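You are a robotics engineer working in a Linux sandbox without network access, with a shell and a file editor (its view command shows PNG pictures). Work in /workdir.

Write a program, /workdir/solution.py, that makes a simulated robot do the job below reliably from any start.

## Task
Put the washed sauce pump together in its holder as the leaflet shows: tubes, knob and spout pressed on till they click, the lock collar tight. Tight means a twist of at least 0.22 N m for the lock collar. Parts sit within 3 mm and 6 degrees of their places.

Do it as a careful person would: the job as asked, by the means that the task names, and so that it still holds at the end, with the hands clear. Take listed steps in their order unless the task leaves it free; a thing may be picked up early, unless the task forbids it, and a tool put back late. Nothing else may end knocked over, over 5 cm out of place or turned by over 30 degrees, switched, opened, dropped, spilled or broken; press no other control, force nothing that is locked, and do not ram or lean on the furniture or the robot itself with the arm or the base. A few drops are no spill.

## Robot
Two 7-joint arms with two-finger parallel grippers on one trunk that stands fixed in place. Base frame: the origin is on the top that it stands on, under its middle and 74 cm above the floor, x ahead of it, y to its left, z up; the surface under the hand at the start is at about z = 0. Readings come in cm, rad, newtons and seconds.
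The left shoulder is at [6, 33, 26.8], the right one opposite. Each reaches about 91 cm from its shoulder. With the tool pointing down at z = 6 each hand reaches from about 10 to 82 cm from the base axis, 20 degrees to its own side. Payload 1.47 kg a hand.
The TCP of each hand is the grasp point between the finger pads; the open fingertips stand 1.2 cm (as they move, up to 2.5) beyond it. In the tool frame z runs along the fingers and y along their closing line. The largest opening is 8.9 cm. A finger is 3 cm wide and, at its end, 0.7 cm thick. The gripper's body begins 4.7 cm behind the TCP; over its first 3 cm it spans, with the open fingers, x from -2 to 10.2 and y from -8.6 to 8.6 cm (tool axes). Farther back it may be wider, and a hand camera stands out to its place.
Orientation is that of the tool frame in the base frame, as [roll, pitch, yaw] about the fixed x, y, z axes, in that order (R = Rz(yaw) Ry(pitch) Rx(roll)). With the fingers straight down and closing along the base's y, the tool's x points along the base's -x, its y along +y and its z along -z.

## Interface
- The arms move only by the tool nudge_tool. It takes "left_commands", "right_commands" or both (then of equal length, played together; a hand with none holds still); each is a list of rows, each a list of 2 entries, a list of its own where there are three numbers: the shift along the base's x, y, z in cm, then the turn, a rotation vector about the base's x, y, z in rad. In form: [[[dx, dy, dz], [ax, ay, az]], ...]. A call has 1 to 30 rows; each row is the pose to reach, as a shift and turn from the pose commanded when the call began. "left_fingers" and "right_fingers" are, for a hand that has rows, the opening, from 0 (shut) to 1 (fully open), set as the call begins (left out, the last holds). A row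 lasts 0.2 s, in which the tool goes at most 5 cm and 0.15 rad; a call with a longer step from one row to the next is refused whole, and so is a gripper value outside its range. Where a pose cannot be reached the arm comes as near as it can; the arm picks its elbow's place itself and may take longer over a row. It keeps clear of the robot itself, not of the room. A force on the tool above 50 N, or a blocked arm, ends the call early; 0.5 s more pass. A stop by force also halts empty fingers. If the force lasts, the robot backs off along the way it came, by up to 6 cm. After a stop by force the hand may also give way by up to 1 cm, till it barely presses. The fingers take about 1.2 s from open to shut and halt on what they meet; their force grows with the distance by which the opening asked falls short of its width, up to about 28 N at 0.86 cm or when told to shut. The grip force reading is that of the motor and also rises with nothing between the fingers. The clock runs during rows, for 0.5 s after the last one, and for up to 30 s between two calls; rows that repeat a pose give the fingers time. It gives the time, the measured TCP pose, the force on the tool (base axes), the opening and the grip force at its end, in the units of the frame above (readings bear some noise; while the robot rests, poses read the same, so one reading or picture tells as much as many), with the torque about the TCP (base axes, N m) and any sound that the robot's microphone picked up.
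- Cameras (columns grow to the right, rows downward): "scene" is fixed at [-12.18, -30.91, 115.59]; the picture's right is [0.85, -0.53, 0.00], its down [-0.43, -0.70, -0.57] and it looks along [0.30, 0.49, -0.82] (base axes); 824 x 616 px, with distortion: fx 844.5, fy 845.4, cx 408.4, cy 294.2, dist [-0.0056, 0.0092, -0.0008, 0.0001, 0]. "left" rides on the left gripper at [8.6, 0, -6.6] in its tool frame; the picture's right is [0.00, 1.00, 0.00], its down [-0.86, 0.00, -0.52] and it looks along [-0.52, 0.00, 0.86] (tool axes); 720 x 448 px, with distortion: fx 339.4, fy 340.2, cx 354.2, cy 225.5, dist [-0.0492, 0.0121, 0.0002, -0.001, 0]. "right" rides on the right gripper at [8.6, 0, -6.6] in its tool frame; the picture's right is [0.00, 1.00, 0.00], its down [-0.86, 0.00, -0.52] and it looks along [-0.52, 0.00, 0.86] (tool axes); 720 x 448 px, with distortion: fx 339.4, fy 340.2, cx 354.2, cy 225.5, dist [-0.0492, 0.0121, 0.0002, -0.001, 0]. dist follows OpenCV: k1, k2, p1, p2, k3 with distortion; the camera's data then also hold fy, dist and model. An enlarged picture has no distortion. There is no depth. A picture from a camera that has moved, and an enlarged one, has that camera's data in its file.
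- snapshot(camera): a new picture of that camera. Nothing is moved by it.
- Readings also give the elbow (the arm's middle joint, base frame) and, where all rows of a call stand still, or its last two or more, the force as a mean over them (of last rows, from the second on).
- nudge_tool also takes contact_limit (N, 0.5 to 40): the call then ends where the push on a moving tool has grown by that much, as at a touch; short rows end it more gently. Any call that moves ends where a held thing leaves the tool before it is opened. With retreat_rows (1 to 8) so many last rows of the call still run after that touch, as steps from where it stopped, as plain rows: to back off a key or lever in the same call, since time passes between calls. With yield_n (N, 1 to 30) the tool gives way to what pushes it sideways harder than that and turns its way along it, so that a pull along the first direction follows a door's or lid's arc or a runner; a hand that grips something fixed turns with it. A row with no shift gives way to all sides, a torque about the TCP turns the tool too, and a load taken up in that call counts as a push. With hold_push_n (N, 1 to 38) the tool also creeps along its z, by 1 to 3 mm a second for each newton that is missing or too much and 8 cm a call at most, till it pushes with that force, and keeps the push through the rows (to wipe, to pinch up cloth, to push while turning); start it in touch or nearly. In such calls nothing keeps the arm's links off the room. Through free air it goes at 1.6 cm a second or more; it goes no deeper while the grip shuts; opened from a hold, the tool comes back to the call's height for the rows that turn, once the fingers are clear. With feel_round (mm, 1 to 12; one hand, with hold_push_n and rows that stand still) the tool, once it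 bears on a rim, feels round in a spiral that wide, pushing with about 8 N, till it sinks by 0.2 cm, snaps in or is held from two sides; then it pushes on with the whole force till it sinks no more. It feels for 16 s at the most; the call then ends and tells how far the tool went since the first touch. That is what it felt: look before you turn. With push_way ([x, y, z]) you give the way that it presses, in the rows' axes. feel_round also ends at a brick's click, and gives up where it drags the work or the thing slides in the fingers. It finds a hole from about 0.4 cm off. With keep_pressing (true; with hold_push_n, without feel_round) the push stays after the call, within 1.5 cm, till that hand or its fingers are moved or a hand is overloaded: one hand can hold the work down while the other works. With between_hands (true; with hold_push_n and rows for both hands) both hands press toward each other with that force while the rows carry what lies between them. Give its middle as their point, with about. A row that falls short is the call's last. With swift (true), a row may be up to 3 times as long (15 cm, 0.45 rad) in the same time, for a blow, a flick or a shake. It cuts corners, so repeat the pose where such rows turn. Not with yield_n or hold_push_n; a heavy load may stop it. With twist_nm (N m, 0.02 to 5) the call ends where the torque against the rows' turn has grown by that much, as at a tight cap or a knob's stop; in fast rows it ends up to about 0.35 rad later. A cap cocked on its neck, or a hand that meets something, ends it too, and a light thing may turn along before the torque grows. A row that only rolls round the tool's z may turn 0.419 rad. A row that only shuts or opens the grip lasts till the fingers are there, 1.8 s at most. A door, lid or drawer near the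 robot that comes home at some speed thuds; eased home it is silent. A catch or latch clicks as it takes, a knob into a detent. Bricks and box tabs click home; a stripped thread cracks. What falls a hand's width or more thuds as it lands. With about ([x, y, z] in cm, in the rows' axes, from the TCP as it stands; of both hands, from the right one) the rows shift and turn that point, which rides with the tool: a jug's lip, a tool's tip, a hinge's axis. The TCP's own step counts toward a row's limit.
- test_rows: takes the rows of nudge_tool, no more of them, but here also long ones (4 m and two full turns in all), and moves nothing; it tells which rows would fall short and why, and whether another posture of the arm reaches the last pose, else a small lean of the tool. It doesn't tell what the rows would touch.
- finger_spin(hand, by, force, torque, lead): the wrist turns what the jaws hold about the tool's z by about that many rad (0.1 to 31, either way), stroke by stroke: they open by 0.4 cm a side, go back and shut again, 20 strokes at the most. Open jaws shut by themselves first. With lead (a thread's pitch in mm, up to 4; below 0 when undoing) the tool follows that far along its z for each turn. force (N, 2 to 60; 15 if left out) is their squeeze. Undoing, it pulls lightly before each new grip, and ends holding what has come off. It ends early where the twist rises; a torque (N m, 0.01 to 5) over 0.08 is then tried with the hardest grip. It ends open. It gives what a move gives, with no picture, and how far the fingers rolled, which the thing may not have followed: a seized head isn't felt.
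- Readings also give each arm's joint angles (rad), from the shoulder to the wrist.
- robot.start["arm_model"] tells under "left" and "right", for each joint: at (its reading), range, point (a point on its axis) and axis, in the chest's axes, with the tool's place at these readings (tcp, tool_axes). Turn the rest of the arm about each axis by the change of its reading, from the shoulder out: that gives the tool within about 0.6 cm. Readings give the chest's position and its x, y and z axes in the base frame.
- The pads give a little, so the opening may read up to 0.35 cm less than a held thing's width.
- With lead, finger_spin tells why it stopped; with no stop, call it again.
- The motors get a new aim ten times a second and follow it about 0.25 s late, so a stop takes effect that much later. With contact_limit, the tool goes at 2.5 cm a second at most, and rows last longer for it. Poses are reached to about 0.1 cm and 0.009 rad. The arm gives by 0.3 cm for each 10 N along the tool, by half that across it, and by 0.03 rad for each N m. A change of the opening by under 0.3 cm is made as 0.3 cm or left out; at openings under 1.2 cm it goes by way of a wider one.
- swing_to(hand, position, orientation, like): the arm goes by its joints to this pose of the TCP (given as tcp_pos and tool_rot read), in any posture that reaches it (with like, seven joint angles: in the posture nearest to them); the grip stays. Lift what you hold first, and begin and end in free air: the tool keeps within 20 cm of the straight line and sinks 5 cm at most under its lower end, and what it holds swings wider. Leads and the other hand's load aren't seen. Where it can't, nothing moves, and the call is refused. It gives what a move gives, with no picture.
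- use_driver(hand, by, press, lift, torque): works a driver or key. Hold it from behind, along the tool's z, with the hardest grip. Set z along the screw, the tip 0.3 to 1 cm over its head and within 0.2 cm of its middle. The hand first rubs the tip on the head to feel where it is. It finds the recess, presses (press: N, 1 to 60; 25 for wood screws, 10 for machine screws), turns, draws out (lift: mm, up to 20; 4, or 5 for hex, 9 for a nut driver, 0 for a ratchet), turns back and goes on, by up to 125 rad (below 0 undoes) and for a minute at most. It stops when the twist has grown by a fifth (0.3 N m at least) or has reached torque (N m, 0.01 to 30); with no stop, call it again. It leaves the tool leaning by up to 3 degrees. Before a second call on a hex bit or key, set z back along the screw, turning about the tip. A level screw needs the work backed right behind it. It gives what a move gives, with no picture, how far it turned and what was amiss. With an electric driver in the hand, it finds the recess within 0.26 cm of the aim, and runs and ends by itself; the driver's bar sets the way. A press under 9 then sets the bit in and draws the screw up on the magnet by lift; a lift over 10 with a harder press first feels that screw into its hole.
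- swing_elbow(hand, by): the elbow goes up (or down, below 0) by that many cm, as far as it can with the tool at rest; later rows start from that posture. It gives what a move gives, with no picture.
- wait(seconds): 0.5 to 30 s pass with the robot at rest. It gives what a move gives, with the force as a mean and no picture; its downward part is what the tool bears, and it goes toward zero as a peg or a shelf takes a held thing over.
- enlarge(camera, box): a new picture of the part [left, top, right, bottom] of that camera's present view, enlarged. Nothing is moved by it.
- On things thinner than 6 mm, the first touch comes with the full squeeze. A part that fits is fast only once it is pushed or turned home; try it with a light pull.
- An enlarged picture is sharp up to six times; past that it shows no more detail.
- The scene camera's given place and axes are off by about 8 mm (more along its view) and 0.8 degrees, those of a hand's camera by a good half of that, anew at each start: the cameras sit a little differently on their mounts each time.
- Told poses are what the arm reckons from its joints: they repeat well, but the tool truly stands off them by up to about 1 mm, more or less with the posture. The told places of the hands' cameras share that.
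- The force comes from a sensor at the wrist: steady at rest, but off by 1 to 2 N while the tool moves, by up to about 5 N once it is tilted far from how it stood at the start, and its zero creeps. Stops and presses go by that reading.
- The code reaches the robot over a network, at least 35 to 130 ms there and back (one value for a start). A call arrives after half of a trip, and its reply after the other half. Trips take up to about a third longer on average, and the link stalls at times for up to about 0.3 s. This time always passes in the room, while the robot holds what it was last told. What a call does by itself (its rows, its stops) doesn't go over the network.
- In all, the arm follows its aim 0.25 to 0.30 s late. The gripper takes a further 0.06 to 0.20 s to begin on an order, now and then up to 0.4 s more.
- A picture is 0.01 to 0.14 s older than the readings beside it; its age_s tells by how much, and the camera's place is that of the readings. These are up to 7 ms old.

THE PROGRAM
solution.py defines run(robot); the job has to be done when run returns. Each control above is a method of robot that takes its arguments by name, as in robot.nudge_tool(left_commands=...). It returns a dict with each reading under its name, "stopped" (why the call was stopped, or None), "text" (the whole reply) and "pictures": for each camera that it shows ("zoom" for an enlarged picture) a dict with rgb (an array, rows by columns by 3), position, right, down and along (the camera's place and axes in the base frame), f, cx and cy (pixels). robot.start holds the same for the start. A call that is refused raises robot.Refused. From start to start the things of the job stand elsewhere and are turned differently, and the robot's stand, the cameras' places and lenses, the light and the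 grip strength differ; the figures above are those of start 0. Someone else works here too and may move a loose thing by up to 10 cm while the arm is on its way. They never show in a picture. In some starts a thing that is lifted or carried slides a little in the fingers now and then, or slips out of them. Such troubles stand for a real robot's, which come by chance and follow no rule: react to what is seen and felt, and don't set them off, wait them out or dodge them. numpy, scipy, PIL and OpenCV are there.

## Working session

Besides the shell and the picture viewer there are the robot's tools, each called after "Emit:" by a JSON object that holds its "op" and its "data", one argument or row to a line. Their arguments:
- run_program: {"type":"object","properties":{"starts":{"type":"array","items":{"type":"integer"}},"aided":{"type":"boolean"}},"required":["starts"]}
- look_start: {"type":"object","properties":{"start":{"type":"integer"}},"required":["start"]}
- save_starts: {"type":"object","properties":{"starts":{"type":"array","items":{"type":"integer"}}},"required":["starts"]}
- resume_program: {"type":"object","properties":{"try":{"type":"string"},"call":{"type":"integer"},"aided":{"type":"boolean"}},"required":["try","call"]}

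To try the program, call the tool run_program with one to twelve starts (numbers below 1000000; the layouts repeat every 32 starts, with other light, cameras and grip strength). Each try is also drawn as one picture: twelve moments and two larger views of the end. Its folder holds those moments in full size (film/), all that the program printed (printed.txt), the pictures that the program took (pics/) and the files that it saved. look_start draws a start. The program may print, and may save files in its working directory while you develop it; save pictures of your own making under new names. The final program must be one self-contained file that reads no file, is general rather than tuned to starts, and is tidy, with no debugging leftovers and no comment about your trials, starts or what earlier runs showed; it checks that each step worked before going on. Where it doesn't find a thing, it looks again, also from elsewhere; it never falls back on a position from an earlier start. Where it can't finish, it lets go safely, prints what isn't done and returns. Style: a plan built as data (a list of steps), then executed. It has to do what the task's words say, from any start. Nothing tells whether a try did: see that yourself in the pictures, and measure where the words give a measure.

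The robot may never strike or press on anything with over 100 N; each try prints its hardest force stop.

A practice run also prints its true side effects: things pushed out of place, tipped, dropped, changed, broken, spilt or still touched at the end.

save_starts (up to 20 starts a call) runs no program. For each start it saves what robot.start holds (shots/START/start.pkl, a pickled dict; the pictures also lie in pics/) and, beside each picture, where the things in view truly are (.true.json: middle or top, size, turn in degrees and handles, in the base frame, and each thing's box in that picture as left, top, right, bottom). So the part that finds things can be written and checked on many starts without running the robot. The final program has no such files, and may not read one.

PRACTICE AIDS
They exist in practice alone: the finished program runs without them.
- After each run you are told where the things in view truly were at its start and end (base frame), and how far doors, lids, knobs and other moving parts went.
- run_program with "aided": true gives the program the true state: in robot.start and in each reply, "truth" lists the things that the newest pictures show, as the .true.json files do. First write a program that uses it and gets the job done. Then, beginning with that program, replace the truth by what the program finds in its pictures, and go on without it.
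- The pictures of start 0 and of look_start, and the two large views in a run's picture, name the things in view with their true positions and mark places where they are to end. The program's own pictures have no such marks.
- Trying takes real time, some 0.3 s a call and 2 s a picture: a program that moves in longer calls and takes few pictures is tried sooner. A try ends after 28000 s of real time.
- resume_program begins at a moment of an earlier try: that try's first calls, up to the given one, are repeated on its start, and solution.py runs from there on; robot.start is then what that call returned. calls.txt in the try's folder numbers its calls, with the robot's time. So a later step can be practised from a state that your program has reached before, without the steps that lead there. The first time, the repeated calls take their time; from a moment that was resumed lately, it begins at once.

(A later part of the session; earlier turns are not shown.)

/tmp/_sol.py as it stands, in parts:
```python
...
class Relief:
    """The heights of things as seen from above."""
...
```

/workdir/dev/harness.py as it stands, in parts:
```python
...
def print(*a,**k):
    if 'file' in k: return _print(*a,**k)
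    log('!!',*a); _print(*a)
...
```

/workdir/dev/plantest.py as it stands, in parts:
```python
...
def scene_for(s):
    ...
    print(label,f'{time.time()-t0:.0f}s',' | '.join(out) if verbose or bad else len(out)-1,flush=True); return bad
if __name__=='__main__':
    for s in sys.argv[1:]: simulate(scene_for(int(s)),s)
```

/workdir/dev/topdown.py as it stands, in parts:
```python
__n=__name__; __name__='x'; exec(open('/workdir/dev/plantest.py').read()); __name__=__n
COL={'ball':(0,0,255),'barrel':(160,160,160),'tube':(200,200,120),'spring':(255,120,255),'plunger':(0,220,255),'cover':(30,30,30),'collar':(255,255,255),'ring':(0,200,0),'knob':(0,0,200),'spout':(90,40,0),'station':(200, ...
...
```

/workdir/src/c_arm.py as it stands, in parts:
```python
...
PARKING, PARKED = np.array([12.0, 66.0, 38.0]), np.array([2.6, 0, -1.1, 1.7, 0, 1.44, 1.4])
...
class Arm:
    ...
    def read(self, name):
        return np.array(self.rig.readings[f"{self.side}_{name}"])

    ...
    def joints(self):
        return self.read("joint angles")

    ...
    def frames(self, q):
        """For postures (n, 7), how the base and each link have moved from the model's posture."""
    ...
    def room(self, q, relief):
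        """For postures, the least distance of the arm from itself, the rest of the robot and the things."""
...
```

```bash
cd /workdir && cut -c1-250 runs/034_start200/log.txt | head -20; cat > /tmp/t.py <<'E'
exec(open('/workdir/dev/plantest.py').read().replace("__name__=='__main__'","False"))
B=scene_for(136); r=B.rig.right; l=B.rig.left
B.rig.readings['left_joint angles']=PARKED
T=r.frames(r.joints[None])[0,7]@r.tcp; print(T[:3,3], r.joints, r.sign, PARKED*r.sign**np.arange(1,8))
print((l.frames(l.joints[None])[0,7]@l.tcp))
print(r.room(r.joints[None],Relief([])))
E
python /tmp/t.py; head -30 runs/031_start200/log.txt | cut -c1-200
```

```text
{'tube': array([44.63, 47.59,  6.8 ]), 'knob': array([23.67,  2.79,  1.45]), 'spout': array([32.1 ,  2.44,  1.55]), 'plunger': array([30.85, 47.8 ,  5.8 ]), 'ring 2': array([38.37, 20.86,  0.87]), 'spring': array([51.9 , 61.96,  2.25]), 'ball 1': arr
== lay_ready ring 1 call 1 cpu 1
  APPROACH ring False None
3 t377 nul 15  p 12.02 65.93 38.03 r 3.141 -0.004 0.005 F 0.0 0.2 -0.2 M -0.04 0.01 -0.01 w 8.88  
4 t382 swl 0  p 9.28 -14.74 34.7 r 3.14 0.002 -0.098 F 0.0 0.2 -0.1 M -0.03 0.02 0.0 w 8.88  
6 t383 nur 5  p 8.92 -74.92 30.06 r 3.138 0.0 -0.098 F 0.4 -0.2 0.2 M 0.04 0.04 0.02 w 8.88  
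7 t385 swr 0  p 8.94 -74.91 29.97 r 3.14 -0.003 -0.1 F 0.1 0.0 -0.1 M 0.0 -0.01 0.02 w 8.88  
  APPROACH ring False None
!! lay ready (ring 1): no grasp was found for the ring
== lay_ready ring 1 call 7 cpu 6
!! lay ready (ring 1): the right arm could not be parked
== lay_ready ring 1 call 7 cpu 6
!! lay ready (ring 1): the right arm could not be parked
== lay_ready ring 1 call 7 cpu 6
!! lay ready (ring 1): the right arm could not be parked
== lay_ready ring 1 call 7 cpu 6
!! lay ready (ring 1): the right arm could not be parked
== lay_ready ring 1 call 7 cpu 6
!! lay ready (ring 1): the right arm could not be parked
== lay_ready ring 1 call 7 cpu 6
[  9.37 -80.74  34.72] [-2.6   0.    1.1   1.7  -0.    1.44 -1.4 ] -1.0 [-2.6   0.    1.1   1.7  -0.    1.44 -1.4 ]
[[  1.    -0.1    0.     9.37]
 [ -0.1   -1.    -0.   -14.74]
 [  0.     0.    -1.    34.72]
 [  0.     0.     0.     1.  ]]
[4.86]
== survey the table call 0 cpu 1
1 snapshot camera=scene
2 snapshot camera=left
3 snapshot camera=right
5 t4 nur 5  p 33.26 -1.08 30.0 r -3.141 0.0 3.14 F -0.1 0.4 0.1 M -0.06 -0.01 0.01 w 8.88  
6 t7 swr 0  p 11.96 -66.05 29.96 r -3.138 0.0 -0.004 F 0.3 0.1 -0.2 M -0.01 0.04 0.0 w 8.88  
8 t9 nur 5  p 12.02 -65.97 38.05 r 3.141 0.0 -0.002 F 0.2 0.1 0.0 M -0.01 0.03 0.0 w 8.88  
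9 t11 swr 0  p 9.35 -80.77 34.72 r 3.138 0.0 -0.097 F 0.1 0.5 -0.1 M -0.07 0.01 0.01 w 8.88  
11 t14 nul 10  p 46.16 59.44 31.0 r -3.138 -0.003 3.131 F -0.1 0.2 -0.2 M -0.02 -0.01 0.0 w 8.88  
13 snapshot camera=left
15 t18 nul 9  p 26.45 53.46 30.98 r -3.138 -0.002 3.131 F -0.1 0.0 -0.1 M -0.01 -0.01 0.01 w 8.88  
17 snapshot camera=left
18 test left left hand would fall short: row 13, 14, 15, 16, 17, 18, 19 (row 13: the arm would meet the robot's body; short by 0.2 cm and 1.222 rad; another posture of the arm reaches the last pose)
20 t21 nul 3  p 26.49 53.49 30.0 r -3.138 -0.002 3.131 F -0.2 0.0 0.0 M -0.01 -0.03 0.0 w 8.88  
21 t27 swl 0  p 34.93 30.96 30.0 r 3.142 0.0 -2.772 F 0.0 0.0 0.0 M 0.01 0.0 0.0 w 8.88  
23 t29 nul 3  p 34.91 30.93 30.99 r 3.142 0.0 -2.772 F 0.1 0.0 0.0 M -0.02 0.03 0.0 w 8.88  
25 snapshot camera=left
27 t33 nul 9  p 24.76 10.88 30.97 r -3.141 0.0 3.126 F 0.0 0.1 0.1 M -0.03 0.0 0.01 w 8.88  
29 snapshot camera=left
31 t37 nul 9  p 45.46 3.37 30.93 r -3.141 -0.002 3.127 F -0.1 0.1 0.0 M -0.02 -0.02 0.0 w 8.88  
33 snapshot camera=left
35 t42 nul 15  p 32.68 21.57 31.04 r 3.138 -0.004 -1.585 F -0.1 0.1 -0.2 M -0.02 -0.01 0.0 w 8.88  
37 snapshot camera=left
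39 t45 nul 3  p 32.69 21.55 30.02 r 3.138 -0.002 -1.586 F -0.2 0.2 0.1 M -0.04 -0.03 -0.01 w 8.88  
40 t48 swl 0  p 42.27 11.78 29.97 r -3.14 0.002 -0.014 F 0.0 0.2 0.1 M -0.04 0.0 0.0 w 8.88  
42 t49 nul 3  p 42.97 11.42 31.03 r -3.14 0.002 -0.016 F 0.0 0.1 -0.1 M -0.03 0.02 -0.01 w 8.88  
44 snapshot camera=left
46 t53 nul 9  p 23.77 10.06 30.97 r -3.14 0.0 -0.016 F -0.1 0.3 0.0 M -0.04 -0.02 0.0 w 8.88  
48 snapshot camera=left
50 t58 nul 12  p 43.19 31.45 31.03 r -3.14 0.002 -0.016 F -0.1 0.0 -0.1 M 0.02 0.0 0.01 w 8.88  
```

```bash
cd /workdir; wc -l src/*.py; cat src/a_geometry.py src/c_arm.py
```

```text
   131 src/a_geometry.py
   264 src/b_shapes.py
   420 src/c_arm.py
   379 src/d_vision.py
   241 src/e_scene.py
   493 src/f_handling.py
   413 src/g_building.py
    31 src/h_plan.py
  2372 total
"""Puts the sauce pump together in its holder.

The job is the list PLAN at the end of the file.  Things are found by fitting their known
shapes to the hand cameras' pictures, grasps and ways are checked against a height map of
what was found, and every step is checked before the next one begins.
Lengths are in cm, angles in rad, forces in N; poses are 4 x 4 matrices in the base frame.
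"""
import functools
import itertools
from collections import Counter
from dataclasses import dataclass

import cv2
import numpy as np
from scipy.spatial import ConvexHull
from scipy.spatial.transform import Rotation

cv2.setNumThreads(1)
UP = np.array([0.0, 0.0, 1.0])
RANDOM = np.random.default_rng(0)
ROUND = np.radians(np.arange(0, 360, 15))


class Trouble(Exception):
    """A try at something did not work."""


# ---------------------------------------------------------------- poses

def unit(v):
    v = np.asarray(v)
    return v / (np.sqrt(np.einsum("...k,...k", v, v))[..., None] + 1e-9)


def rotation(vector):
    return Rotation.from_rotvec(np.reshape(vector, (-1, 3))).as_matrix().reshape(np.shape(vector) + (3,))


def turn_between(A, B):
    """The rotation vector that takes the orientation of A to that of B."""
    return Rotation.from_matrix(B[..., :3, :3] @ np.swapaxes(A[..., :3, :3], -1, -2)).as_rotvec()


def pose(position=(0, 0, 0), axes=np.eye(3)):
    position, axes = np.asarray(position, float), np.asarray(axes, float)
    T = np.zeros(np.broadcast_shapes(position.shape[:-1], axes.shape[:-2]) + (4, 4))
    T[..., :3, :3], T[..., :3, 3], T[..., 3, 3] = axes, position, 1
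    return T


def inverse(T):
    return np.linalg.inv(T)


def apply(T, points):
    """Points (m, 3) under one pose or under a stack of poses."""
    return points @ np.swapaxes(T[..., :3, :3], -1, -2) + T[..., None, :3, 3]


def local(T, points):
    """Points in the frame of a pose."""
    return (points - T[:3, 3]) @ T[:3, :3]


def shifted(T, shift):
    return pose(T[..., :3, 3] + shift, T[..., :3, :3])


def turned(T, vector, about):
    """The pose turned by a rotation vector about a point."""
    R = rotation(vector)
    return pose(about + (R @ (T[..., :3, 3] - about)[..., None])[..., 0], R @ T[..., :3, :3])


def spin(angle):
    return rotation(np.multiply.outer(angle, UP))


def downward(yaw):
    """Tool axes with the fingers straight down and the camera toward the azimuth yaw."""
    return spin(yaw) @ np.diag([1.0, -1.0, -1.0])


def wrap(angle):
    return (angle + np.pi) % (2 * np.pi) - np.pi


def azimuth(v):
    return np.arctan2(v[..., 1], v[..., 0])


def lean(T):
    """The angle between a pose's z axis and the vertical."""
    return np.arccos(np.clip(T[..., 2, 2], -1, 1))


def tipping(a, b):
    """The shortest rotation vector from the direction a to the direction b."""
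    return unit(np.cross(a, b) + [1e-7, 0, 0]) * np.arccos(np.clip(np.sum(a * b, -1, keepdims=True), -1, 1))


def steps(a, b, spacing):
    return np.linspace(a, b, 1 + max(1, int(np.ceil(np.linalg.norm(np.subtract(b, a)) / spacing))))


def middles(a, b, spacing):
    marks = steps(a, b, spacing)
    return (marks[1:] + marks[:-1]) / 2


def circle(radius, spacing):
    """Unit vectors round z, as many as put points of that radius `spacing` apart."""
    angle = middles(0, 2 * np.pi, min(spacing / max(radius, 1e-3), 0.4))
    return np.c_[np.cos(angle), np.sin(angle), 0 * angle]


def largest(v):
    return np.maximum(np.maximum(v[..., 0], v[..., 1]), v[..., 2])


def corners_of(points):
    return points[ConvexHull(points).vertices]


def scatter(points, count):
    """So many of the points, spread evenly."""
    chosen, apart = [], np.linalg.norm(points - points.mean(0), axis=1)
    for k in range(count):
        chosen.append(points[apart.argmax()])
        apart = np.minimum(apart if k else np.inf, np.linalg.norm(points - chosen[-1], axis=1))
    return np.array(chosen)


# ---------------------------------------------------------------- the arms

WIDEST = 8.9
GATE = 30.0         # the height at which the hand swings by its joints
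PACES = (3.5, 1.7)  # how far the hand goes in a row when it is empty, and when it carries a part that could roll away
STIFFNESS = 17.0    # N for each cm that the hand is told to go into what it presses on
GIVE = 0.015        # cm that the hand gives way for each N that pushes it sideways
BERTH = 1.5         # the extra room that the arms leave between each other
REACH = (16, 68)    # the hand works well from so near to so far from its shoulder
OUT_OF_REACH = "out of reach"
# Where the left hand goes to be out of the way, and the arm's posture from there on, with the shoulder turned away.
PARKING, PARKED = np.array([12.0, 66.0, 38.0]), np.array([2.6, 0, -1.1, 1.7, 0, 1.44, 1.4])
# Balls round the links of the left arm stretched upward: link, x, y, z from the shoulder, radius.
LINK_BALLS = np.array([
    (0, 0, 0, -27, 6.3), (0, 0, 0, -21, 5), (0, 0, 0, -16, 4.8), (1, 0, 0, -10, 4.8), (1, 0, 0, -5, 4.8),
    (1, 0, 0, 0, 5), (2, 0, -8.5, 0, 5), (2, 0, -8.5, 6, 4.4), (2, 0, -5, 12, 4.6), (2, 0, 0, 16, 5),
    (3, 1, 0, 22, 5), (3, 5.2, 0, 29.3, 5), (4, 5.2, 8, 29.3, 4.8), (4, 1, 7, 35, 4.4), (4, -2.5, 0, 41, 4.4),
    (5, -2.5, 0, 47, 4.2), (5, -2.5, 4.5, 53, 3.5), (5, -2.5, 7, 58, 3), (5, -2.5, 6.5, 63.5, 3.8),
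    (6, -2.5, 0, 63.5, 4.2), (6, -10.1, 0, 64, 4.2), (6, -10.1, 0, 70, 4)])
# Balls round the gripper: x, y, z in the tool frame, radius.
HAND_BALLS = np.array([(0, 0, -14, 4.2), (0, -2, -8.5, 3.4), (0, 2, -8.5, 3.4), (8.8, 0, -8.5, 2.6),
                       (6, 0, -12, 1.8), (-4.5, 0, -10, 2), (0, -5.5, -5.5, 2), (0, 5.5, -5.5, 2),
                       (0, -2, -1, 1.7), (0, 2, -1, 1.7)])
# Balls round the pole between the arms and its head.
POLE_BALLS = np.r_[np.linspace((0, 0, 10, 3), (-12.7, 0, 51, 3), 12), np.linspace((-13, 0, 54, 4), (-17, 0, 70, 4), 5),
                   [(-12, 0, 80, 9)]]
HAND_BODY = (Block((-2.2, -5.1, -8), (2.8, 5.1, -4.7)), Block((-3.8, -5.1, -18), (3.8, 5.1, -8)),
             Block((-5.8, -1.9, -12.2), (-3.3, 1.9, -8.1)), Block((3, -1.5, -13.8), (10, 1.5, -10)),
             Block((6.9, -2.3, -10.5), (10.8, 2.3, -5.8)))


def tip(width):
    """How far the fingertips stand beyond the TCP at this opening."""
    return np.sqrt(5.5 ** 2 - (width / 2 - 0.9) ** 2) - 3.0


def finger_blocks(width):
    """The fingers' plates and ribs at an opening, and the knuckles and links behind them."""
    y, z = width / 2, tip(width)
    near = [(1.6, y + 0.7, z - 4.3, z), (0.8, y + 1.4, z - 4.3, z - 1.1)]
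    far = [(1.5, y + 2.1, z - 5.8, z - 4.3), (1.4, 5.3 + 0.39 * width, -8, -3.4)]
    return [[Block((-x, side * y, back), (x, side * out, front)) for x, out, back, front in group for side in (-1, 1)]
            for group in (near, far)]


def finger_shape(width):
    """The name of the fingers' shape at an opening."""
    name = f"fingers {width}"
    if name not in SHAPES:
        SHAPES[name] = Shape(*sum(finger_blocks(width), []))
    return name


class Hand:
    """Points of the gripper at an opening, and of what it holds, in the tool frame."""

    def __init__(self, width, load=np.zeros((0, 3))):
        near, far = finger_blocks(width)
        self.fingers = np.concatenate([block.skin(0.45)[:, 0] for block in near])
        self.body = np.concatenate([block.skin(1.4)[:, 0] for block in (*far, *HAND_BODY)])
        self.bulk = np.concatenate([self.body, load] + [block.skin(1.4)[:, 0] for block in near])

    def clears(self, relief, tools, margin):
        """For each tool pose, whether the gripper can come straight down to it with this margin."""
        fits = relief.gap(apply(tools, self.fingers), margin) > 0.14
        fits[fits] = relief.gap(apply(tools[fits], self.body), margin + 0.6) > 0.4 + margin / 2
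        return fits


class Arm:
    """One arm: its kinematics, its readings and its moves."""

    def __init__(self, rig, side):
        self.rig, self.side = rig, side
        model, chest = rig.readings["arm_model"][side], np.array(rig.readings["chest position"])
        self.at, (self.lowest, self.highest) = np.array(model["at"]), np.array(model["range"]).T
        self.pivots, self.axes = np.array(model["point"]) + chest, unit(model["axis"])
        self.crosses = np.cross(np.eye(3), self.axes[:, None])
        self.tcp = pose(model["tcp"] + chest, Rotation.from_matrix(np.transpose(model["tool_axes"])).as_matrix())
        self.shoulder = self.pivots[0]
        self.sign = np.sign(self.shoulder[1])
        link = LINK_BALLS[:, 0].astype(int)
        stretched = inverse(self.frames(np.zeros((1, 7)))[0, link])
        centres = apply(stretched, (self.shoulder + LINK_BALLS[:, 1:4] * [1, self.sign, 1])[:, None])[:, 0]
        self.centres = np.r_[centres, apply(self.tcp, HAND_BALLS[:, :3])]
        self.link, self.radii = np.r_[link, [8] * len(HAND_BALLS)], np.r_[LINK_BALLS[:, 4], HAND_BALLS[:, 3]]
        self.pairs = np.nonzero(self.link[:, None] + 3 <= self.link)
        self.mount, self.mount_error = inverse(self.tool) @ camera_pose(rig.first_pictures[side]), np.eye(4)
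        self.calibrated = self.parked = False
        self.aim = self.tool        # the pose last commanded
        self.load = None            # the thing held, with its pose in the tool frame
        self.load_width = 0.0
        self.tare()

    # -- readings

    def read(self, name):
        return np.array(self.rig.readings[f"{self.side}_{name}"])

    @property
    def tool(self):
        return pose(self.read("tcp_pos"), Rotation.from_euler("xyz", self.read("tool_rot")).as_matrix())

    @property
    def joints(self):
        return self.read("joint angles")

    @property
    def width(self):
        return float(self.read("grip_width"))

    def tare(self):
        """Takes the present force and torque as those with nothing touched."""
        self.free_force, self.free_torque = self.read("force"), self.read("wrist_torque")

    @property
    def force(self):
        return self.read("force") - self.free_force

    @property
    def torque(self):
        return self.read("wrist_torque") - self.free_torque

    @property
    def held(self):
        """The thing in the hand, with its pose in the base frame."""
        return Thing(self.load.kind, self.tool @ self.load.T)

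    @property
    def load_gone(self):
        return self.load is not None and self.width < self.load_width - 0.35

    @property
    def pace(self):
        return PACES[self.load is not None]

    @property
    def hand(self):
        return Hand(self.width, self.load.points(1.0)) if self.load else Hand(self.width)

    def outward(self, points):
        """The level vectors from the arm's base to points."""
        return (points - self.shoulder) * [1, 1, 0]

    def distance(self, points):
        return np.linalg.norm(self.outward(points), axis=-1)

    # -- kinematics

    def frames(self, q):
        """For postures (n, 7), how the base and each link have moved from the model's posture."""
        angle = (q - self.at)[..., None, None]
        R = np.eye(3) + np.sin(angle) * self.crosses + (1 - np.cos(angle)) * (self.crosses @ self.crosses)
        moves = pose(self.pivots - (R @ self.pivots[..., None])[..., 0], R)
        frames = np.tile(np.eye(4), (len(q), 8, 1, 1))
        for j in range(7):
            frames[:, j + 1] = frames[:, j] @ moves[:, j]
        return frames

    def solve(self, goals, q, rounds):
        """Postures near q for tool poses, and by how much they miss them."""
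        for _ in range(rounds):
            frames = self.frames(q)
            tool, R = frames[:, 7] @ self.tcp, frames[:, :7, :3, :3]
            axes = (R @ self.axes[..., None])[..., 0]
            pivots = (R @ self.pivots[..., None])[..., 0] + frames[:, :7, :3, 3]
            error = np.c_[(goals[..., :3, 3] - tool[:, :3, 3]) / 30, turn_between(tool, goals)]
            J = np.concatenate([np.cross(axes, tool[:, None, :3, 3] - pivots) / 30, axes], 2)
            change = (J @ np.linalg.solve(np.swapaxes(J, 1, 2) @ J + 5e-4 * np.eye(6), error[..., None]))[..., 0]
            change /= np.maximum(1, np.abs(change).max(1, keepdims=True) / 0.6)
            q = np.clip(q + change, self.lowest + 0.06, self.highest - 0.06)
        return q, np.linalg.norm(error, axis=1)

    def balls(self, q):
        frames = self.frames(q)[:, np.minimum(self.link, 7)]
        return (frames[..., :3, :3] @ self.centres[..., None])[..., 0] + frames[..., :3, 3]

    def room(self, q, relief):
        """For postures, the least distance of the arm from itself, the rest of the robot and the things."""
        balls, (i, j) = self.balls(q), self.pairs
        own = np.linalg.norm(balls[:, i] - balls[:, j], axis=2) - self.radii[i] - self.radii[j]
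        others, radii = self.rig.balls_beside(self)
        beside = np.linalg.norm(balls[:, 6:, None] - others, axis=3) - self.radii[6:, None] - radii
        links = (self.link > 1) & (self.link < 8)
        above = balls[:, links, 2] - self.radii[links] - relief.top(balls[:, links], 6.0)
        return np.minimum.reduce([own.min(1), beside.min((1, 2)), above.min(1)])

    def polar(self, tools):
        """Tool poses as distance from the shoulder, azimuth, height, roll and a vector of tilt."""
        out, tilt = tools[:, :3, 3] - self.shoulder, tipping(-UP, tools[:, :3, 2])
        around = azimuth(out)
        roll = wrap(azimuth((rotation(-tilt) @ tools[:, :3, :1])[..., 0]) - around)
        return np.c_[np.hypot(out[:, 0], out[:, 1]), around, tools[:, 2, 3], roll,
                     (spin(-around) @ tilt[..., None])[..., 0]]

    def from_polar(self, k):
        places = self.shoulder * [1, 1, 0] + np.c_[k[:, 0] * np.cos(k[:, 1]), k[:, 0] * np.sin(k[:, 1]), k[:, 2]]
        return pose(places, spin(k[:, 1]) @ rotation(k[:, 4:]) @ downward(k[:, 3]))

    def present_polar(self):
        """The commanded pose in polar form, with the roll counted as the wrist is wound."""
        k, wound = self.polar(self.aim[None])[0], self.sign * self.joints[6]
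        k[3] = wound + wrap(k[3] - wound)
        return k

    def gates(self, k):
        """For polar poses, the like ones high over the table, and the plain postures there."""
        hang = max(0, self.load.points(1.0)[:, 2].max() - 2.5) if self.load else 0
        gates = np.clip(k, [29, -3, GATE + hang, -2.7, 0, 0, 0], [42, 3, GATE + hang, 2.7, 0, 0, 0])
        seeds = [0, -0.5, 0, 2.2, 0, 1.35, 0] + self.sign * gates[:, [1, 0, 0, 0, 0, 0, 3]] * [-1, 0, 0, 0, 0, 0, 1]
        return gates, self.solve(self.from_polar(gates), seeds, 4)[0]

    def approaches(self, goals, relief):
        """For tool poses, what it costs to reach them from their gates, and the postures in which that ends."""
        ends = self.polar(goals)
        gates, q = self.gates(ends)
        for part in (0.2, 0.4, 0.6, 0.8, 0.9):
            q = self.solve(self.from_polar(gates + part * (ends - gates)), q, 2)[0]
        q, miss = self.solve(goals, q, 5)
        room, slack = self.room(q, relief), np.minimum(q - self.lowest, self.highest - q)
        cost = 0.6 * (4 - room).clip(0) + 4 * (0.35 - slack).clip(0).sum(1) + 3 * (0.4 - q[:, 5]).clip(0)
        return np.where((miss < 5e-3) & (room > 0.8) & (q[:, 5] > 0.15) & (slack[:, 6] > 0.09), cost, np.inf), q

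    def follow(self, path, relief):
        """The posture in which the arm would end a path of tool poses, or None if it cannot follow."""
        passed = [self.joints]
        for goal in path:
            q, miss = self.solve(goal[None], passed[-1][None], 4)
            if miss[0] > 0.08 or np.abs(q[0] - passed[-1]).max() > 0.7:
                return None
            passed.append(q[0])
        room = self.room(np.array(passed), relief)
        return passed[-1] if room.min() > min(0.5, room[0] - 0.5) else None

    # -- paths

    def line(self, start, *ends):
        """Tool poses a row apart along straight lines."""
        path = []
        for end in ends:
            shift, turn = end[:3, 3] - start[:3, 3], turn_between(start, end)
            parts = steps(0, 1, 1 / max(np.linalg.norm(shift) / self.pace, np.linalg.norm(turn) / 0.13, 1))[1:, None]
            path.extend(pose(start[:3, 3] + parts * shift, rotation(parts * turn) @ start[:3, :3]))
            start = end
        return path

    def crossing(self, end, relief, floor):
        """A path to a polar pose: up, round the shoulder over everything and no lower than floor, and down."""
        start = self.present_polar()
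        change = end - start
        rows = max(np.linalg.norm([change[0], change[1] * max(start[0], end[0]), change[2]]) / self.pace,
                   (np.hypot(change[1] + change[3], np.linalg.norm(change[4:]))
                    + abs(change[1]) * max(np.linalg.norm(start[4:]), np.linalg.norm(end[4:]))) / 0.13, 1)
        arc = self.from_polar(start + steps(0, 1, 1 / rows)[:, None] * change)
        goal, points = arc[-1].copy(), apply(arc, self.hand.bulk)
        needed = arc[:, 2, 3] + np.maximum(2 - relief.gap(points, 2.6), floor - points[..., 2].min(1))
        rising, falling = np.maximum.accumulate(needed), np.maximum.accumulate(needed[::-1])[::-1]
        apart = np.abs(np.arange(len(arc))[:, None] - np.arange(len(arc))).clip(1) - 1
        arc[:, 2, 3] = np.maximum(arc[:, 2, 3], (np.minimum(rising, falling) - 0.57 * self.pace * apart).max(1))
        return self.line(self.aim, *arc, goal)

    # -- moves

    def rows(self, path):
        path = np.array(path)
        return np.stack([path[:, :3, 3] - self.aim[:3, 3], turn_between(self.aim, path)], 1).tolist()

    def can_run(self, path):
        path = path[::-1][::1 + (len(path) - 1) // 30][::-1]
        try:
            reply = self.rig.robot.test_rows(**{f"{self.side}_commands": self.rows(path)})
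        except self.rig.robot.Refused:
            return False
        return "every row is in reach" in reply["text"]

    def run(self, path, width=None, **options):
        """Plays tool poses as rows; gives the reason if they were stopped."""
        if width is not None:
            options[f"{self.side}_fingers"] = float(np.clip(width / WIDEST, 0, 1))
        for first in range(0, len(path), 30):
            part = path[first:first + 30]
            reply = self.rig.call("nudge_tool", **{f"{self.side}_commands": self.rows(part)}, **options)
            stopped = reply["stopped"] or (any(OUT_OF_REACH in name for name in reply) and OUT_OF_REACH)
            self.aim = self.tool if stopped else part[-1]
            self.check_load()
            if stopped:
                return stopped
        return None

    def move(self, *ends, **options):
        return self.run(self.line(self.aim, *ends), **options)

    def travel(self, path):
        """Plays a path through free air."""
        stopped = self.run(path)
        if stopped:
            raise Trouble(f"the {self.side} arm was stopped: {stopped}")

    def check_load(self):
        if self.load_gone:
            raise Trouble(f"the {self.load.kind} left the fingers")

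    def fingers(self, width):
        self.run([self.aim], width)

    def settle(self, goal):
        """Takes out most of what the tool stands aside of a pose."""
        error = (goal - self.tool)[:3, 3]
        if np.linalg.norm(error[:2]) > 0.08:
            self.move(shifted(self.aim, 0.55 * error))

    def sink(self, goal, stride, limit):
        """Goes to a pose in short rows, up to a touch; gives the reason if it was stopped."""
        return self.run(list(pose(steps(self.aim[:3, 3], goal[:3, 3], stride)[1:], goal[:3, :3])), contact_limit=limit)

    def push(self, limit, depth, stride):
        """Presses straight down bit by bit, giving way to sideways forces, up to a force or a depth or a snap."""
        hold = self.tool[:3, 3]
        for _ in range(int((limit / STIFFNESS + depth) / stride) + 4):
            if self.force[2] > limit or self.tool[2, 3] < hold[2] - depth:
                break
            hold += GIVE * self.force * [1, 1, 0]
            aside = (0.6 * (hold - self.tool[:3, 3]) + GIVE * self.force) * [1, 1, 0]
            if self.run([shifted(self.aim, aside - stride * UP)] * 3) or "snap" in self.rig.heard[-1]:
                break

    def relax(self):
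        """Takes the push off without moving what is held."""
        self.move(shifted(self.aim, (self.tool - self.aim)[:3, 3] + 0.03 * UP))

    def rise(self, height):
        """Goes straight up, or up and away from an arm's base that is too near for that."""
        if height > 0.1 and self.move(shifted(self.aim, height * UP)) == OUT_OF_REACH:
            for arm in self.rig.arms:
                if arm.distance(self.aim[:3, 3]) < REACH[0]:
                    away = 1.5 * unit(arm.outward(self.aim[:3, 3]))
                    self.move(shifted(self.aim, away + UP), shifted(self.aim, away + height * UP))

    def cross(self, end, relief, onward=(), floor=0.0, like=None):
        """Goes to a polar pose if the arm can go on from there, and would end in a posture like the given one."""
        path = self.crossing(end, relief, floor)
        q = self.follow([*path, *onward], relief)
        if q is None or (like is not None and np.abs(q - like).max() > (1.5 if self.load else 0.75)):
            return False
        if not self.can_run([*path, *onward]):
            return False
        self.travel(path)
        return True

    def go(self, goal, relief, then=(), floor=0.0, opening=None):
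        """Takes the tool to a pose from which it can go on through the poses `then`; False if it cannot."""
        costs, postures = self.approaches(np.array([goal, *then]), relief)
        if costs.max() == np.inf:
            return False
        if opening is not None and abs(opening - self.width) > 0.2:
            self.rise(floor + 2.5 - self.aim[2, 3])
            self.fingers(opening)
        end, onward = self.polar(goal[None])[0], self.line(goal, *then)
        return (self.cross(end, relief, onward, floor, postures[-1])
                or (self.swing(end, relief) and self.cross(end, relief, onward, floor)))

    def swing(self, end, relief):
        """Rises and goes by the joints to the gate of a polar pose; False if that is not safe or not possible."""
        (here, _), (_, q) = self.gates(np.array([self.present_polar(), end]))
        if not self.cross(here, relief):
            self.rise(here[2] - self.aim[2, 3])
        tools = self.frames(np.linspace(self.joints, q, 25))[:, 7] @ self.tcp
        if relief.gap(apply(tools, self.hand.bulk), 2.6).min() < 1.5:
            return False
        return self.swing_to(q)

    def swing_to(self, q):
        """Goes by the joints to a posture; False if that is not possible."""
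        goal = self.frames(q[None])[0, 7] @ self.tcp
        try:
            reply = self.rig.call("swing_to", hand=self.side, position=goal[:3, 3].tolist(), like=q.tolist(),
                                  orientation=Rotation.from_matrix(goal[:3, :3]).as_euler("xyz").tolist())
        except Trouble:
            return False
        self.aim = self.tool if reply["stopped"] else goal
        self.check_load()
        return not reply["stopped"]

    def park(self):
        """Takes the hand out to its own side, high enough for wherever a leaflet stands; False if it cannot."""
        leaflets = Relief([Thing("leaflet", pose((50, y, 0))) for y in (-50, -10, 30, 70)])
        if not self.parked and self.go(pose(PARKING * [1, self.sign, 1], downward(0.0)), leaflets, floor=28):
            self.swing_to(PARKED * self.sign ** np.arange(1, 8))
            self.parked = True
        return self.parked


class Rig:
    """The robot with its latest readings.  One arm works while the other is parked."""

    def __init__(self, robot):
        self.robot, self.readings = robot, dict(robot.start)
        self.first_pictures, self.heard = robot.start["pictures"], []
        self.left, self.right = self.arms = Arm(self, "left"), Arm(self, "right")
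        self.working = self.left

    def other(self, arm):
        return self.right if arm is self.left else self.left

    def call(self, name, **arguments):
        try:
            reply = getattr(self.robot, name)(**arguments)
        except self.robot.Refused as refusal:
            raise Trouble(f"{name} was refused: {refusal}") from None
        self.readings.update(reply)
        self.heard.append(str(reply.get("heard") or ""))
        return reply

    def balls_beside(self, arm):
        """Centres and radii of balls round the other arm and the pole."""
        other = self.other(arm)
        centres = other.balls(other.joints[None])[0]
        return np.r_[centres, POLE_BALLS[:, :3]], np.r_[other.radii + BERTH, POLE_BALLS[:, 3]]
```

```bash
cd /workdir; cat dev/x2.py dev/resume.py dev/x.sh dev/build.sh; cat /tmp/t.py
```

```text
def run(robot):
    B=restore(robot,'031_start200',262,upto=('ring 1','lay_ready'),load=False)
    B.scene.parts['ring 1']=Thing('ring',pose((12.31,27.67,0)))
    log({n:p.middle for n,p in B.scene.parts.items()})
    go_on(B,until='knob')

# ======== resume harness
import sys; sys.path.insert(0,'/workdir/dev')
from rec import stream,unpack
def restore(robot,d,call,upto=None,load=True):
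    """Builder as at the last picture before `call` of run directory d; steps before `upto` (part, action) count as done."""
    d='/workdir/runs/'+d; first=unpack(next(stream(d+'/replies.pkl')))
    st=[x for x in stream(d+'/states.pkl') if x['n']<=call][-1]
    now=robot.start; robot.start=first
    B=Builder(Spy(robot)); sc=B.scene
    B.rig.call('wait',seconds=0.5); B.arm.aim=B.arm.tool; B.rig.right.aim=B.rig.right.tool; B.rig.right.parked=B.rig.left.calibrated=True
    sc.station,sc.foot=Thing('station',st['station']),Thing('foot',st['foot']); sc.leaflets=[Thing('leaflet',T) for T in st['leaflets']]
    sc.parts={k:Thing(*p) for k,p in st['parts'].items()}; sc.built=set(st['built']); sc.arm.mount_error[:]=st['mount_error']
    if load and st['load']:
        B.arm.load=Thing(*st['load']); B.arm.load_width=B.arm.width
        B.handler.holding=next(n for n in WANTED if n not in sc.parts and kind_of(n)==st['load'][0])
    if upto: B.done=set(itertools.takewhile(lambda s:(s.part,s.action)!=upto,PLAN))
    return B
def go_on(B,until=None):
    troubles=Counter()
    while (left := [step for step in PLAN if not B.has_done(step)]) and troubles[left[0]] < TRIES and left[0].part!=until:
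        troubles[left[0]] += not B.carry_out(left[0])
    if not until: B.withdraw()
    print('left',[s.part for s in left])
def where(B,tag='',names=('barrel','cover','collar','tube','plunger','foot','knob','spout'),camera='left'):
    r=B.rig.call('snapshot',camera=camera)
    log('  TRUTH',tag,' | '.join(f"{NAMES[x['name']]} {x['centre']} y{x['yaw']:.0f} t{x['tilt']}" for x in r['truth'] if NAMES.get(x['name']) in names and np.linalg.norm((x['centre']-B.scene.foot.T[:3,3])[:2])<7))
# build solution.py for an experiment: bash dev/x.sh file.py
cd /workdir; cat src/[a-z]_*.py dev/harness.py dev/resume.py $1 > solution.py; python -m py_compile solution.py
cd /workdir; cat src/[a-z]_*.py dev/harness.py > solution.py; python -m py_compile solution.py && python -m pyflakes solution.py 2>/dev/null | grep -v redefinition | head
exec(open('/workdir/dev/plantest.py').read().replace("__name__=='__main__'","False"))
B=scene_for(136); r=B.rig.right; l=B.rig.left
B.rig.readings['left_joint angles']=PARKED
T=r.frames(r.joints[None])[0,7]@r.tcp; print(T[:3,3], r.joints, r.sign, PARKED*r.sign**np.arange(1,8))
print((l.frames(l.joints[None])[0,7]@l.tcp))
print(r.room(r.joints[None],Relief([])))
```

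```bash
cd /workdir; cat src/e_scene.py src/h_plan.py
```

```text
# ---------------------------------------------------------------- what stands where

# Where each part's lower end lies in the finished pump, in the foot's frame.
SEATS = {"ball 1": (*BIG, 2.65), "ball 2": (*SMALL, 2.65), "barrel": (*BIG, 2.6), "tube": (*SMALL, 2.6),
         "spring": (*BIG, 4.1), "plunger": (*BIG, 8.6), "cover": (0, 0, 10.5), "collar": (*BIG, 11.4),
         "ring 1": (*BIG, 13.0), "ring 2": (*BIG, 14.2), "knob": (*BIG, 17.45), "spout": (*SMALL, 13.25)}
# The order in which parts are looked for, and the least score at which each counts as found.
WANTED = {"cover": 0.42, "knob": 0.4, "spout": 0.42, "plunger": 0.32, "barrel": 0.42, "tube": 0.42,
          "ring 1": 0.3, "ring 2": 0.3, "ball 1": 0.35, "ball 2": 0.35, "collar": 0.45, "spring": 0.45}
# Where the hand stops to look over the table: x, y and yaw (degrees) in the station's frame.
SURVEY = ((16, 28, 180), (-5.4, 20, 180), (-5.4, 0, 180), (-5.4, -20, 180), (16, -28, 180), (3, -10, -90),
          (13.4, -20, 0), (-7, -20, 0), (13.4, 0, 0), (-7, 20, 0), (13.4, 20, 0), (3, 18, 90))
SECOND_SURVEY = ((24, 32, 180), (4, 34, 135), (-14, 30, 180), (-14, 8, 135), (-14, -12, 180), (0, -32, -135),
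                 (20, -34, -135), (22, -26, -45), (4, -32, 0), (-14, -10, -45), (8, 10, 45), (20, 30, 45))
SURVEY_HEIGHT = 31.0
TABLE = ((-36, -39.5), (34, 38.5))          # the corners of this job's part of the table
NEAR_EDGE = -4.5                            # nothing lies nearer to the robot's edge of the table than this x
LEAFLET_RANGE = ((25, -18), (36, 8))        # where the leaflet's middle may stand
WORK_ROOM = (7.5, 9.0)                      # so far round the foot's middle the hand needs room
TUBE_PEG = (14.5, 16, RACK)
CUP, CUP_BORE = np.array([(6.5, 16, 2.3)]), 1.55        # the middle of the rim of the rack's cup
MOUNT_SLACK = (0.4, 0.4, 0.8, 0.01, 0.01, 0.01)


def kind_of(name):
    return name.split()[0]


def grid(low, high, spacing):
    return np.stack(np.meshgrid(*(steps(a, b, spacing) for a, b in zip(low, high)), 0.0), -1).reshape(-1, 3)


class Scene:
    """What is known of the things on the table, and the looking that keeps it so."""

    def __init__(self, rig):
        self.rig = rig
        self.station = self.foot = None
        self.leaflets = []
        self.parts, self.built = {}, set()
        self.unfound = Counter()    # how often each part was looked for in vain since it was last in the hand
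        self.stale = False          # whether something may have moved since the last survey

    @property
    def arm(self):
        return self.rig.working

    # -- things

    def fixtures(self):
        return [self.station, self.foot, Thing("neighbour", self.station.T), Thing("mast", pose()), *self.leaflets]

    def things(self, without=None):
        return self.fixtures() + [part for part in self.parts.values() if part is not without]

    def loose(self):
        return [name for name in self.parts if name not in self.built]

    def seat(self, name):
        return self.foot.T @ pose(SEATS[name], spin(-np.pi / 2))

    def pump(self, before=None):
        """The parts of the finished pump, or those that are built in before a given one."""
        names = itertools.takewhile(lambda name: name != before, SEATS)
        return [Thing(kind_of(name), self.seat(name)) for name in names]

    def lying_on(self, part):
        """The names of the loose parts that lie over this one."""
        own, found = Relief([part]), []
        for name in self.loose():
            other = self.parts[name]
            if other is not part and np.linalg.norm(other.middle - part.middle) < other.shape.reach + part.shape.reach:
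                points = other.points(0.3)
                heights = own.top(points, 0.1)
                if np.sum(heights > 0) > 3 and np.mean((points[:, 2] - heights)[heights > 0]) > 0:
                    found.append(name)
        return found

    def crowds_the_foot(self, part):
        """Whether a part lies on the foot, or stands where the hand has to go."""
        x, y, z = np.abs(local(self.foot.T, part.points(0.5))).T
        return np.any(((x < WORK_ROOM[0]) & (y < WORK_ROOM[1]) & (z > 3.8)) | ((x < 3) & (y < 5.5)))

    def lies_in_cup(self, part):
        x, y, z = part.middle - apply(self.station.T, CUP)[0]
        return part.kind == "ball" and np.hypot(x, y) < CUP_BORE and z < 0.3

    def lose(self, name):
        self.parts.pop(name, None)
        self.built.discard(name)
        self.stale = True

    # -- pictures

    def view(self, picture, own=True):
        """A picture of the working hand's camera, or of another, with the robot as it stands."""
        arms = [np.c_[arm.balls(arm.joints[None])[0], arm.radii][(arm.link < 6) | (arm is not self.arm) | (not own)]
                for arm in self.rig.arms]
        view = View(picture, self.arm.mount_error if own else np.eye(4), np.concatenate(arms + [POLE_BALLS]))
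        if own:
            view.tool = view.told @ inverse(self.arm.mount)
            view.fingers = [Thing(finger_shape(round(self.arm.width, 1)), view.tool)]
        return view

    def picture(self, *things, margin=1.2):
        """A new picture of the hand's camera, enlarged round the given points if there are any."""
        self.rig.call("wait", seconds=0.5)
        arm, lens = self.arm, self.rig.first_pictures[self.arm.side]
        if things:
            points = local(arm.tool @ arm.mount @ arm.mount_error, np.concatenate(things))
            depth, size = points[:, 2:].clip(3), np.array(lens["rgb"].shape[1::-1]) - 1
            pixels = lens["f"] * points[:, :2] / depth + (lens["cx"], lens["cy"])
            low = (pixels - lens["f"] * margin / depth).min(0).clip(0, size)
            high = (pixels + lens["f"] * margin / depth).max(0).clip(0, size)
            half = size / 2 * max(((high - low) / size).max(), 0.25)
            middle = ((low + high) / 2).clip(half, size - half)
            if half[0] < 0.45 * size[0]:
                box = np.r_[middle - half, middle + half].round().astype(int).tolist()
                return self.view(self.rig.call("enlarge", camera=arm.side, box=box)["pictures"]["zoom"])
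        return self.view(self.rig.call("snapshot", camera=arm.side)["pictures"][arm.side])

    def tour(self, stops):
        """Pictures from those of the survey's stops that the hand can reach."""
        arm, relief, views = self.arm, Relief(self.things()), []
        for x, y, yaw in stops:
            k = arm.polar(self.station.T @ pose((x, y, SURVEY_HEIGHT), downward(np.radians(yaw)))[None])
            k[:, [0, 3]] = k[:, [0, 3]].clip([29, -2.7], [62, 2.7])
            if arm.go(arm.from_polar(k)[0], relief, floor=SURVEY_HEIGHT - 4, opening=WIDEST):
                views.append(self.picture())
        return views

    # -- finding the fixtures

    def place_station(self, views, middles, yaws):
        for view in views:
            view.draw([])
        plates, score = place_fixture("plates", views, middles, yaws, 1.6, 1.0)
        self.station, self.foot = Thing("station", plates.T), Thing("foot", plates.T)
        return score

    def find_station(self):
        """Finds the blue holder and rack roughly, in pictures taken from where the robot stands."""
        pictures = [self.rig.call("snapshot", camera=name)["pictures"][name] for name in ("scene", "left", "right")]
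        score = self.place_station([self.view(picture, own=False) for picture in pictures],
                                   grid((10, -40), (60, 70), 2.0), ROUND)
        (x0, y0), (x1, y1) = LEAFLET_RANGE
        self.leaflets = [Thing("leaflet", self.station.T @ pose((x - SHAPES["leaflet"].middle[0], y, 0)))
                         for x in (x0 + 3, x1 - 3) for y in (y0, y1)]
        return score > 0.04

    def fit_mount(self, views):
        """Fits the error of the camera's mount to a survey; gives the station's pose as that shows it."""
        arm, fits = self.arm, []
        for depth in (0, 1.2, -1.2):
            arm.mount_error[:] = pose((0, 0, depth))
            plates = Thing("plates", self.station.T)
            for span in (2.0, 0.6):
                quality = fit(plates, views, [1, 1, 0, 0, 0, 0.05], span, mount_slack=MOUNT_SLACK)
            fits.append((quality, plates.T, arm.mount_error.copy()))
        quality, station, arm.mount_error[:] = max(fits, key=lambda found: found[0])
        arm.calibrated = quality > 0.62
        return station

    def calibrate(self, views):
        """Fits the station, the error of the camera's mount and the leaflet to the pictures of a survey."""
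        first = Thing("plates", self.station.T)
        self.place_station(views, first.middle * [1, 1, 0] + grid((-4, -4), (4, 4), 1.0),
                           azimuth(first.T[:3, 0]) + steps(-0.15, 0.15, 0.05))
        self.station.T = self.foot.T = self.fit_mount(views)
        for view in views:
            view.draw([self.station])
        leaflet, score = place_fixture("leaflet", views, apply(self.station.T, grid(*LEAFLET_RANGE, 0.8)),
                                       azimuth(self.station.T[:3, 0]) + steps(-0.16, 0.16, 0.03), 0.7, 0.2)
        if score > 0.1:
            self.leaflets = [leaflet]
        return self.arm.calibrated

    # -- finding the parts

    def spots(self, spacing):
        """Points of the table where a part may lie."""
        spots = apply(self.station.T, grid(*TABLE, spacing))
        return spots[(spots[:, 0] > NEAR_EDGE) & (Relief(self.fixtures() + self.bases()).top(spots, 0.1) < 5)]

    def bases(self):
        return [Thing("base", pose(arm.shoulder * [1, 1, 0])) for arm in self.rig.arms]

    def shown(self, part, views):
        """How well the pictures show a part where it is taken to be (0 to 1), and how much of it is in sight."""
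        others = self.things(without=part)
        sight = sum(len(view.outline(part, others)[0]) for view in views) / part.shape.edge_count
        for view in views:
            view.draw(others)
        quality = fit(Thing(part.kind, part.T), views, np.zeros(6), 0.05, others)
        return (quality + match(part.shape, part.T[None], views, 0.06, 400)[0]) / 2, sight

    def least_score(self, name):
        """The score at which a part counts as seen: the lower, the longer it has been missed."""
        return WANTED[name] * max(0.88 ** self.unfound[name], 0.55)

    def take_stock(self, views):
        """Forgets the parts that a survey does not show where they were, and looks for all that are missing."""
        for name in self.loose():
            part, others = self.parts[name], self.things(without=self.parts[name])
            score, sight = self.shown(part, views)
            if sight > 0.4 and score < WANTED[name] + 0.2:
                refine(part, views, Relief(others), others, span=0.3)
                if self.shown(part, views)[0] < self.least_score(name):
                    self.lose(name)
        tube = Thing("tube", self.station.T @ pose(TUBE_PEG))
        if "tube" not in self.parts and fit(tube, views, [0.2, 0.2, 0, 0.02, 0.02, 0], 0.2, self.fixtures()) > 0.45:
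            self.parts["tube"] = tube
        for name in (name for name in WANTED if name not in self.parts):
            fixed = self.fixtures() + self.bases() + [self.parts[built] for built in self.built if built != "cover"]
            part, score = search(kind_of(name), views, self.spots, fixed, list(self.parts.values()))
            if score > self.least_score(name):
                self.parts[name] = part
            else:
                self.unfound[name] += 1
        self.stale = False

    def look_closely(self, name):
        """Brings a loose part's pose up to date from a new picture."""
        part = self.parts[name]
        view, others = self.picture(part.points(1.0)), self.things(without=part)
        refine(part, [view], Relief(others), others, span=0.3)
        score, sight = self.shown(part, [view])
        if sight > 0.08 and score < 0.75 * self.least_score(name):
            self.lose(name)
            raise Trouble(f"the {part.kind} is not where it was")

    def measure_load(self, view, slack):
        """Fits the thing in the hand to a picture, with slack in tool axes; False if it does not fit."""
        load, grip = self.arm.load, apply(view.tool, (tip(self.arm.width) - 0.6) * UP[None])[0]
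        held = Thing(load.kind, view.tool @ load.T)
        quality = fit_swivelled(held, [view], slack, max(slack[:3]), self.things(), view.tool[:3, :3], grip)
        if quality > 0.35:
            load.T = inverse(view.tool) @ held.T
        return quality > 0.35


# ---------------------------------------------------------------- the job

PLAN = [
    Step("the table", "survey"),
    Step("the foot", "clear_foot"),
    Step("ball 1", "drop_in", onto=(("foot", 1.45),), home=1.5),
    Step("ball 2", "drop_in", onto=(("foot", 1.45),), home=1.5),
    *(Step(name, "lay_ready") for name in ("cover", "barrel", "plunger", "spring", "tube", "collar", "ring 1", "ring 2",
                                           "knob", "spout")),
    Step("barrel", "press_on", onto=(("foot", 1.5),), home=1.2, peek=(-1.5, 0, 0)),
    Step("tube", "press_on", onto=(("foot", 1.5),), home=1.2, peek=(0, 3, 0)),
    Step("spring", "drop_in", onto=(("barrel", 8.4),), home=5.5, firm=2.0),
    Step("plunger", "slide_on", onto=(("barrel", 3.9),), home=2.0, firm=5.0, rests_on="spring"),
    Step("cover", "slide_on", onto=(("tube", 4.1), ("barrel", 2.0)), home=1.0, peek=(-5, 0, -3)),
    Step("collar", "screw_on", onto=(("plunger", 5.9), ("barrel", 1.1)), home=0.95, peek=(-1, 0, -1)),
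    Step("ring 1", "slide_on", onto=(("plunger", 5.6),), home=2.0),
    Step("ring 2", "slide_on", onto=(("plunger", 4.4),), home=2.0),
    Step("knob", "press_on", onto=(("plunger", 1.15),), home=0.7),
    Step("spout", "press_on", onto=(("tube", 1.35),), home=0.8, peek=(0, 3.5, 0)),
    Step("spout", "swivel"),
]


def run(robot):
    builder, troubles = Builder(robot), Counter()
    while (left := [step for step in PLAN if not builder.has_done(step)]) and troubles[left[0]] < TRIES:
        troubles[left[0]] += not builder.carry_out(left[0])
    builder.withdraw()
    print("not done: " + ", ".join(map(str, left)) if left else "the pump is put together")
```

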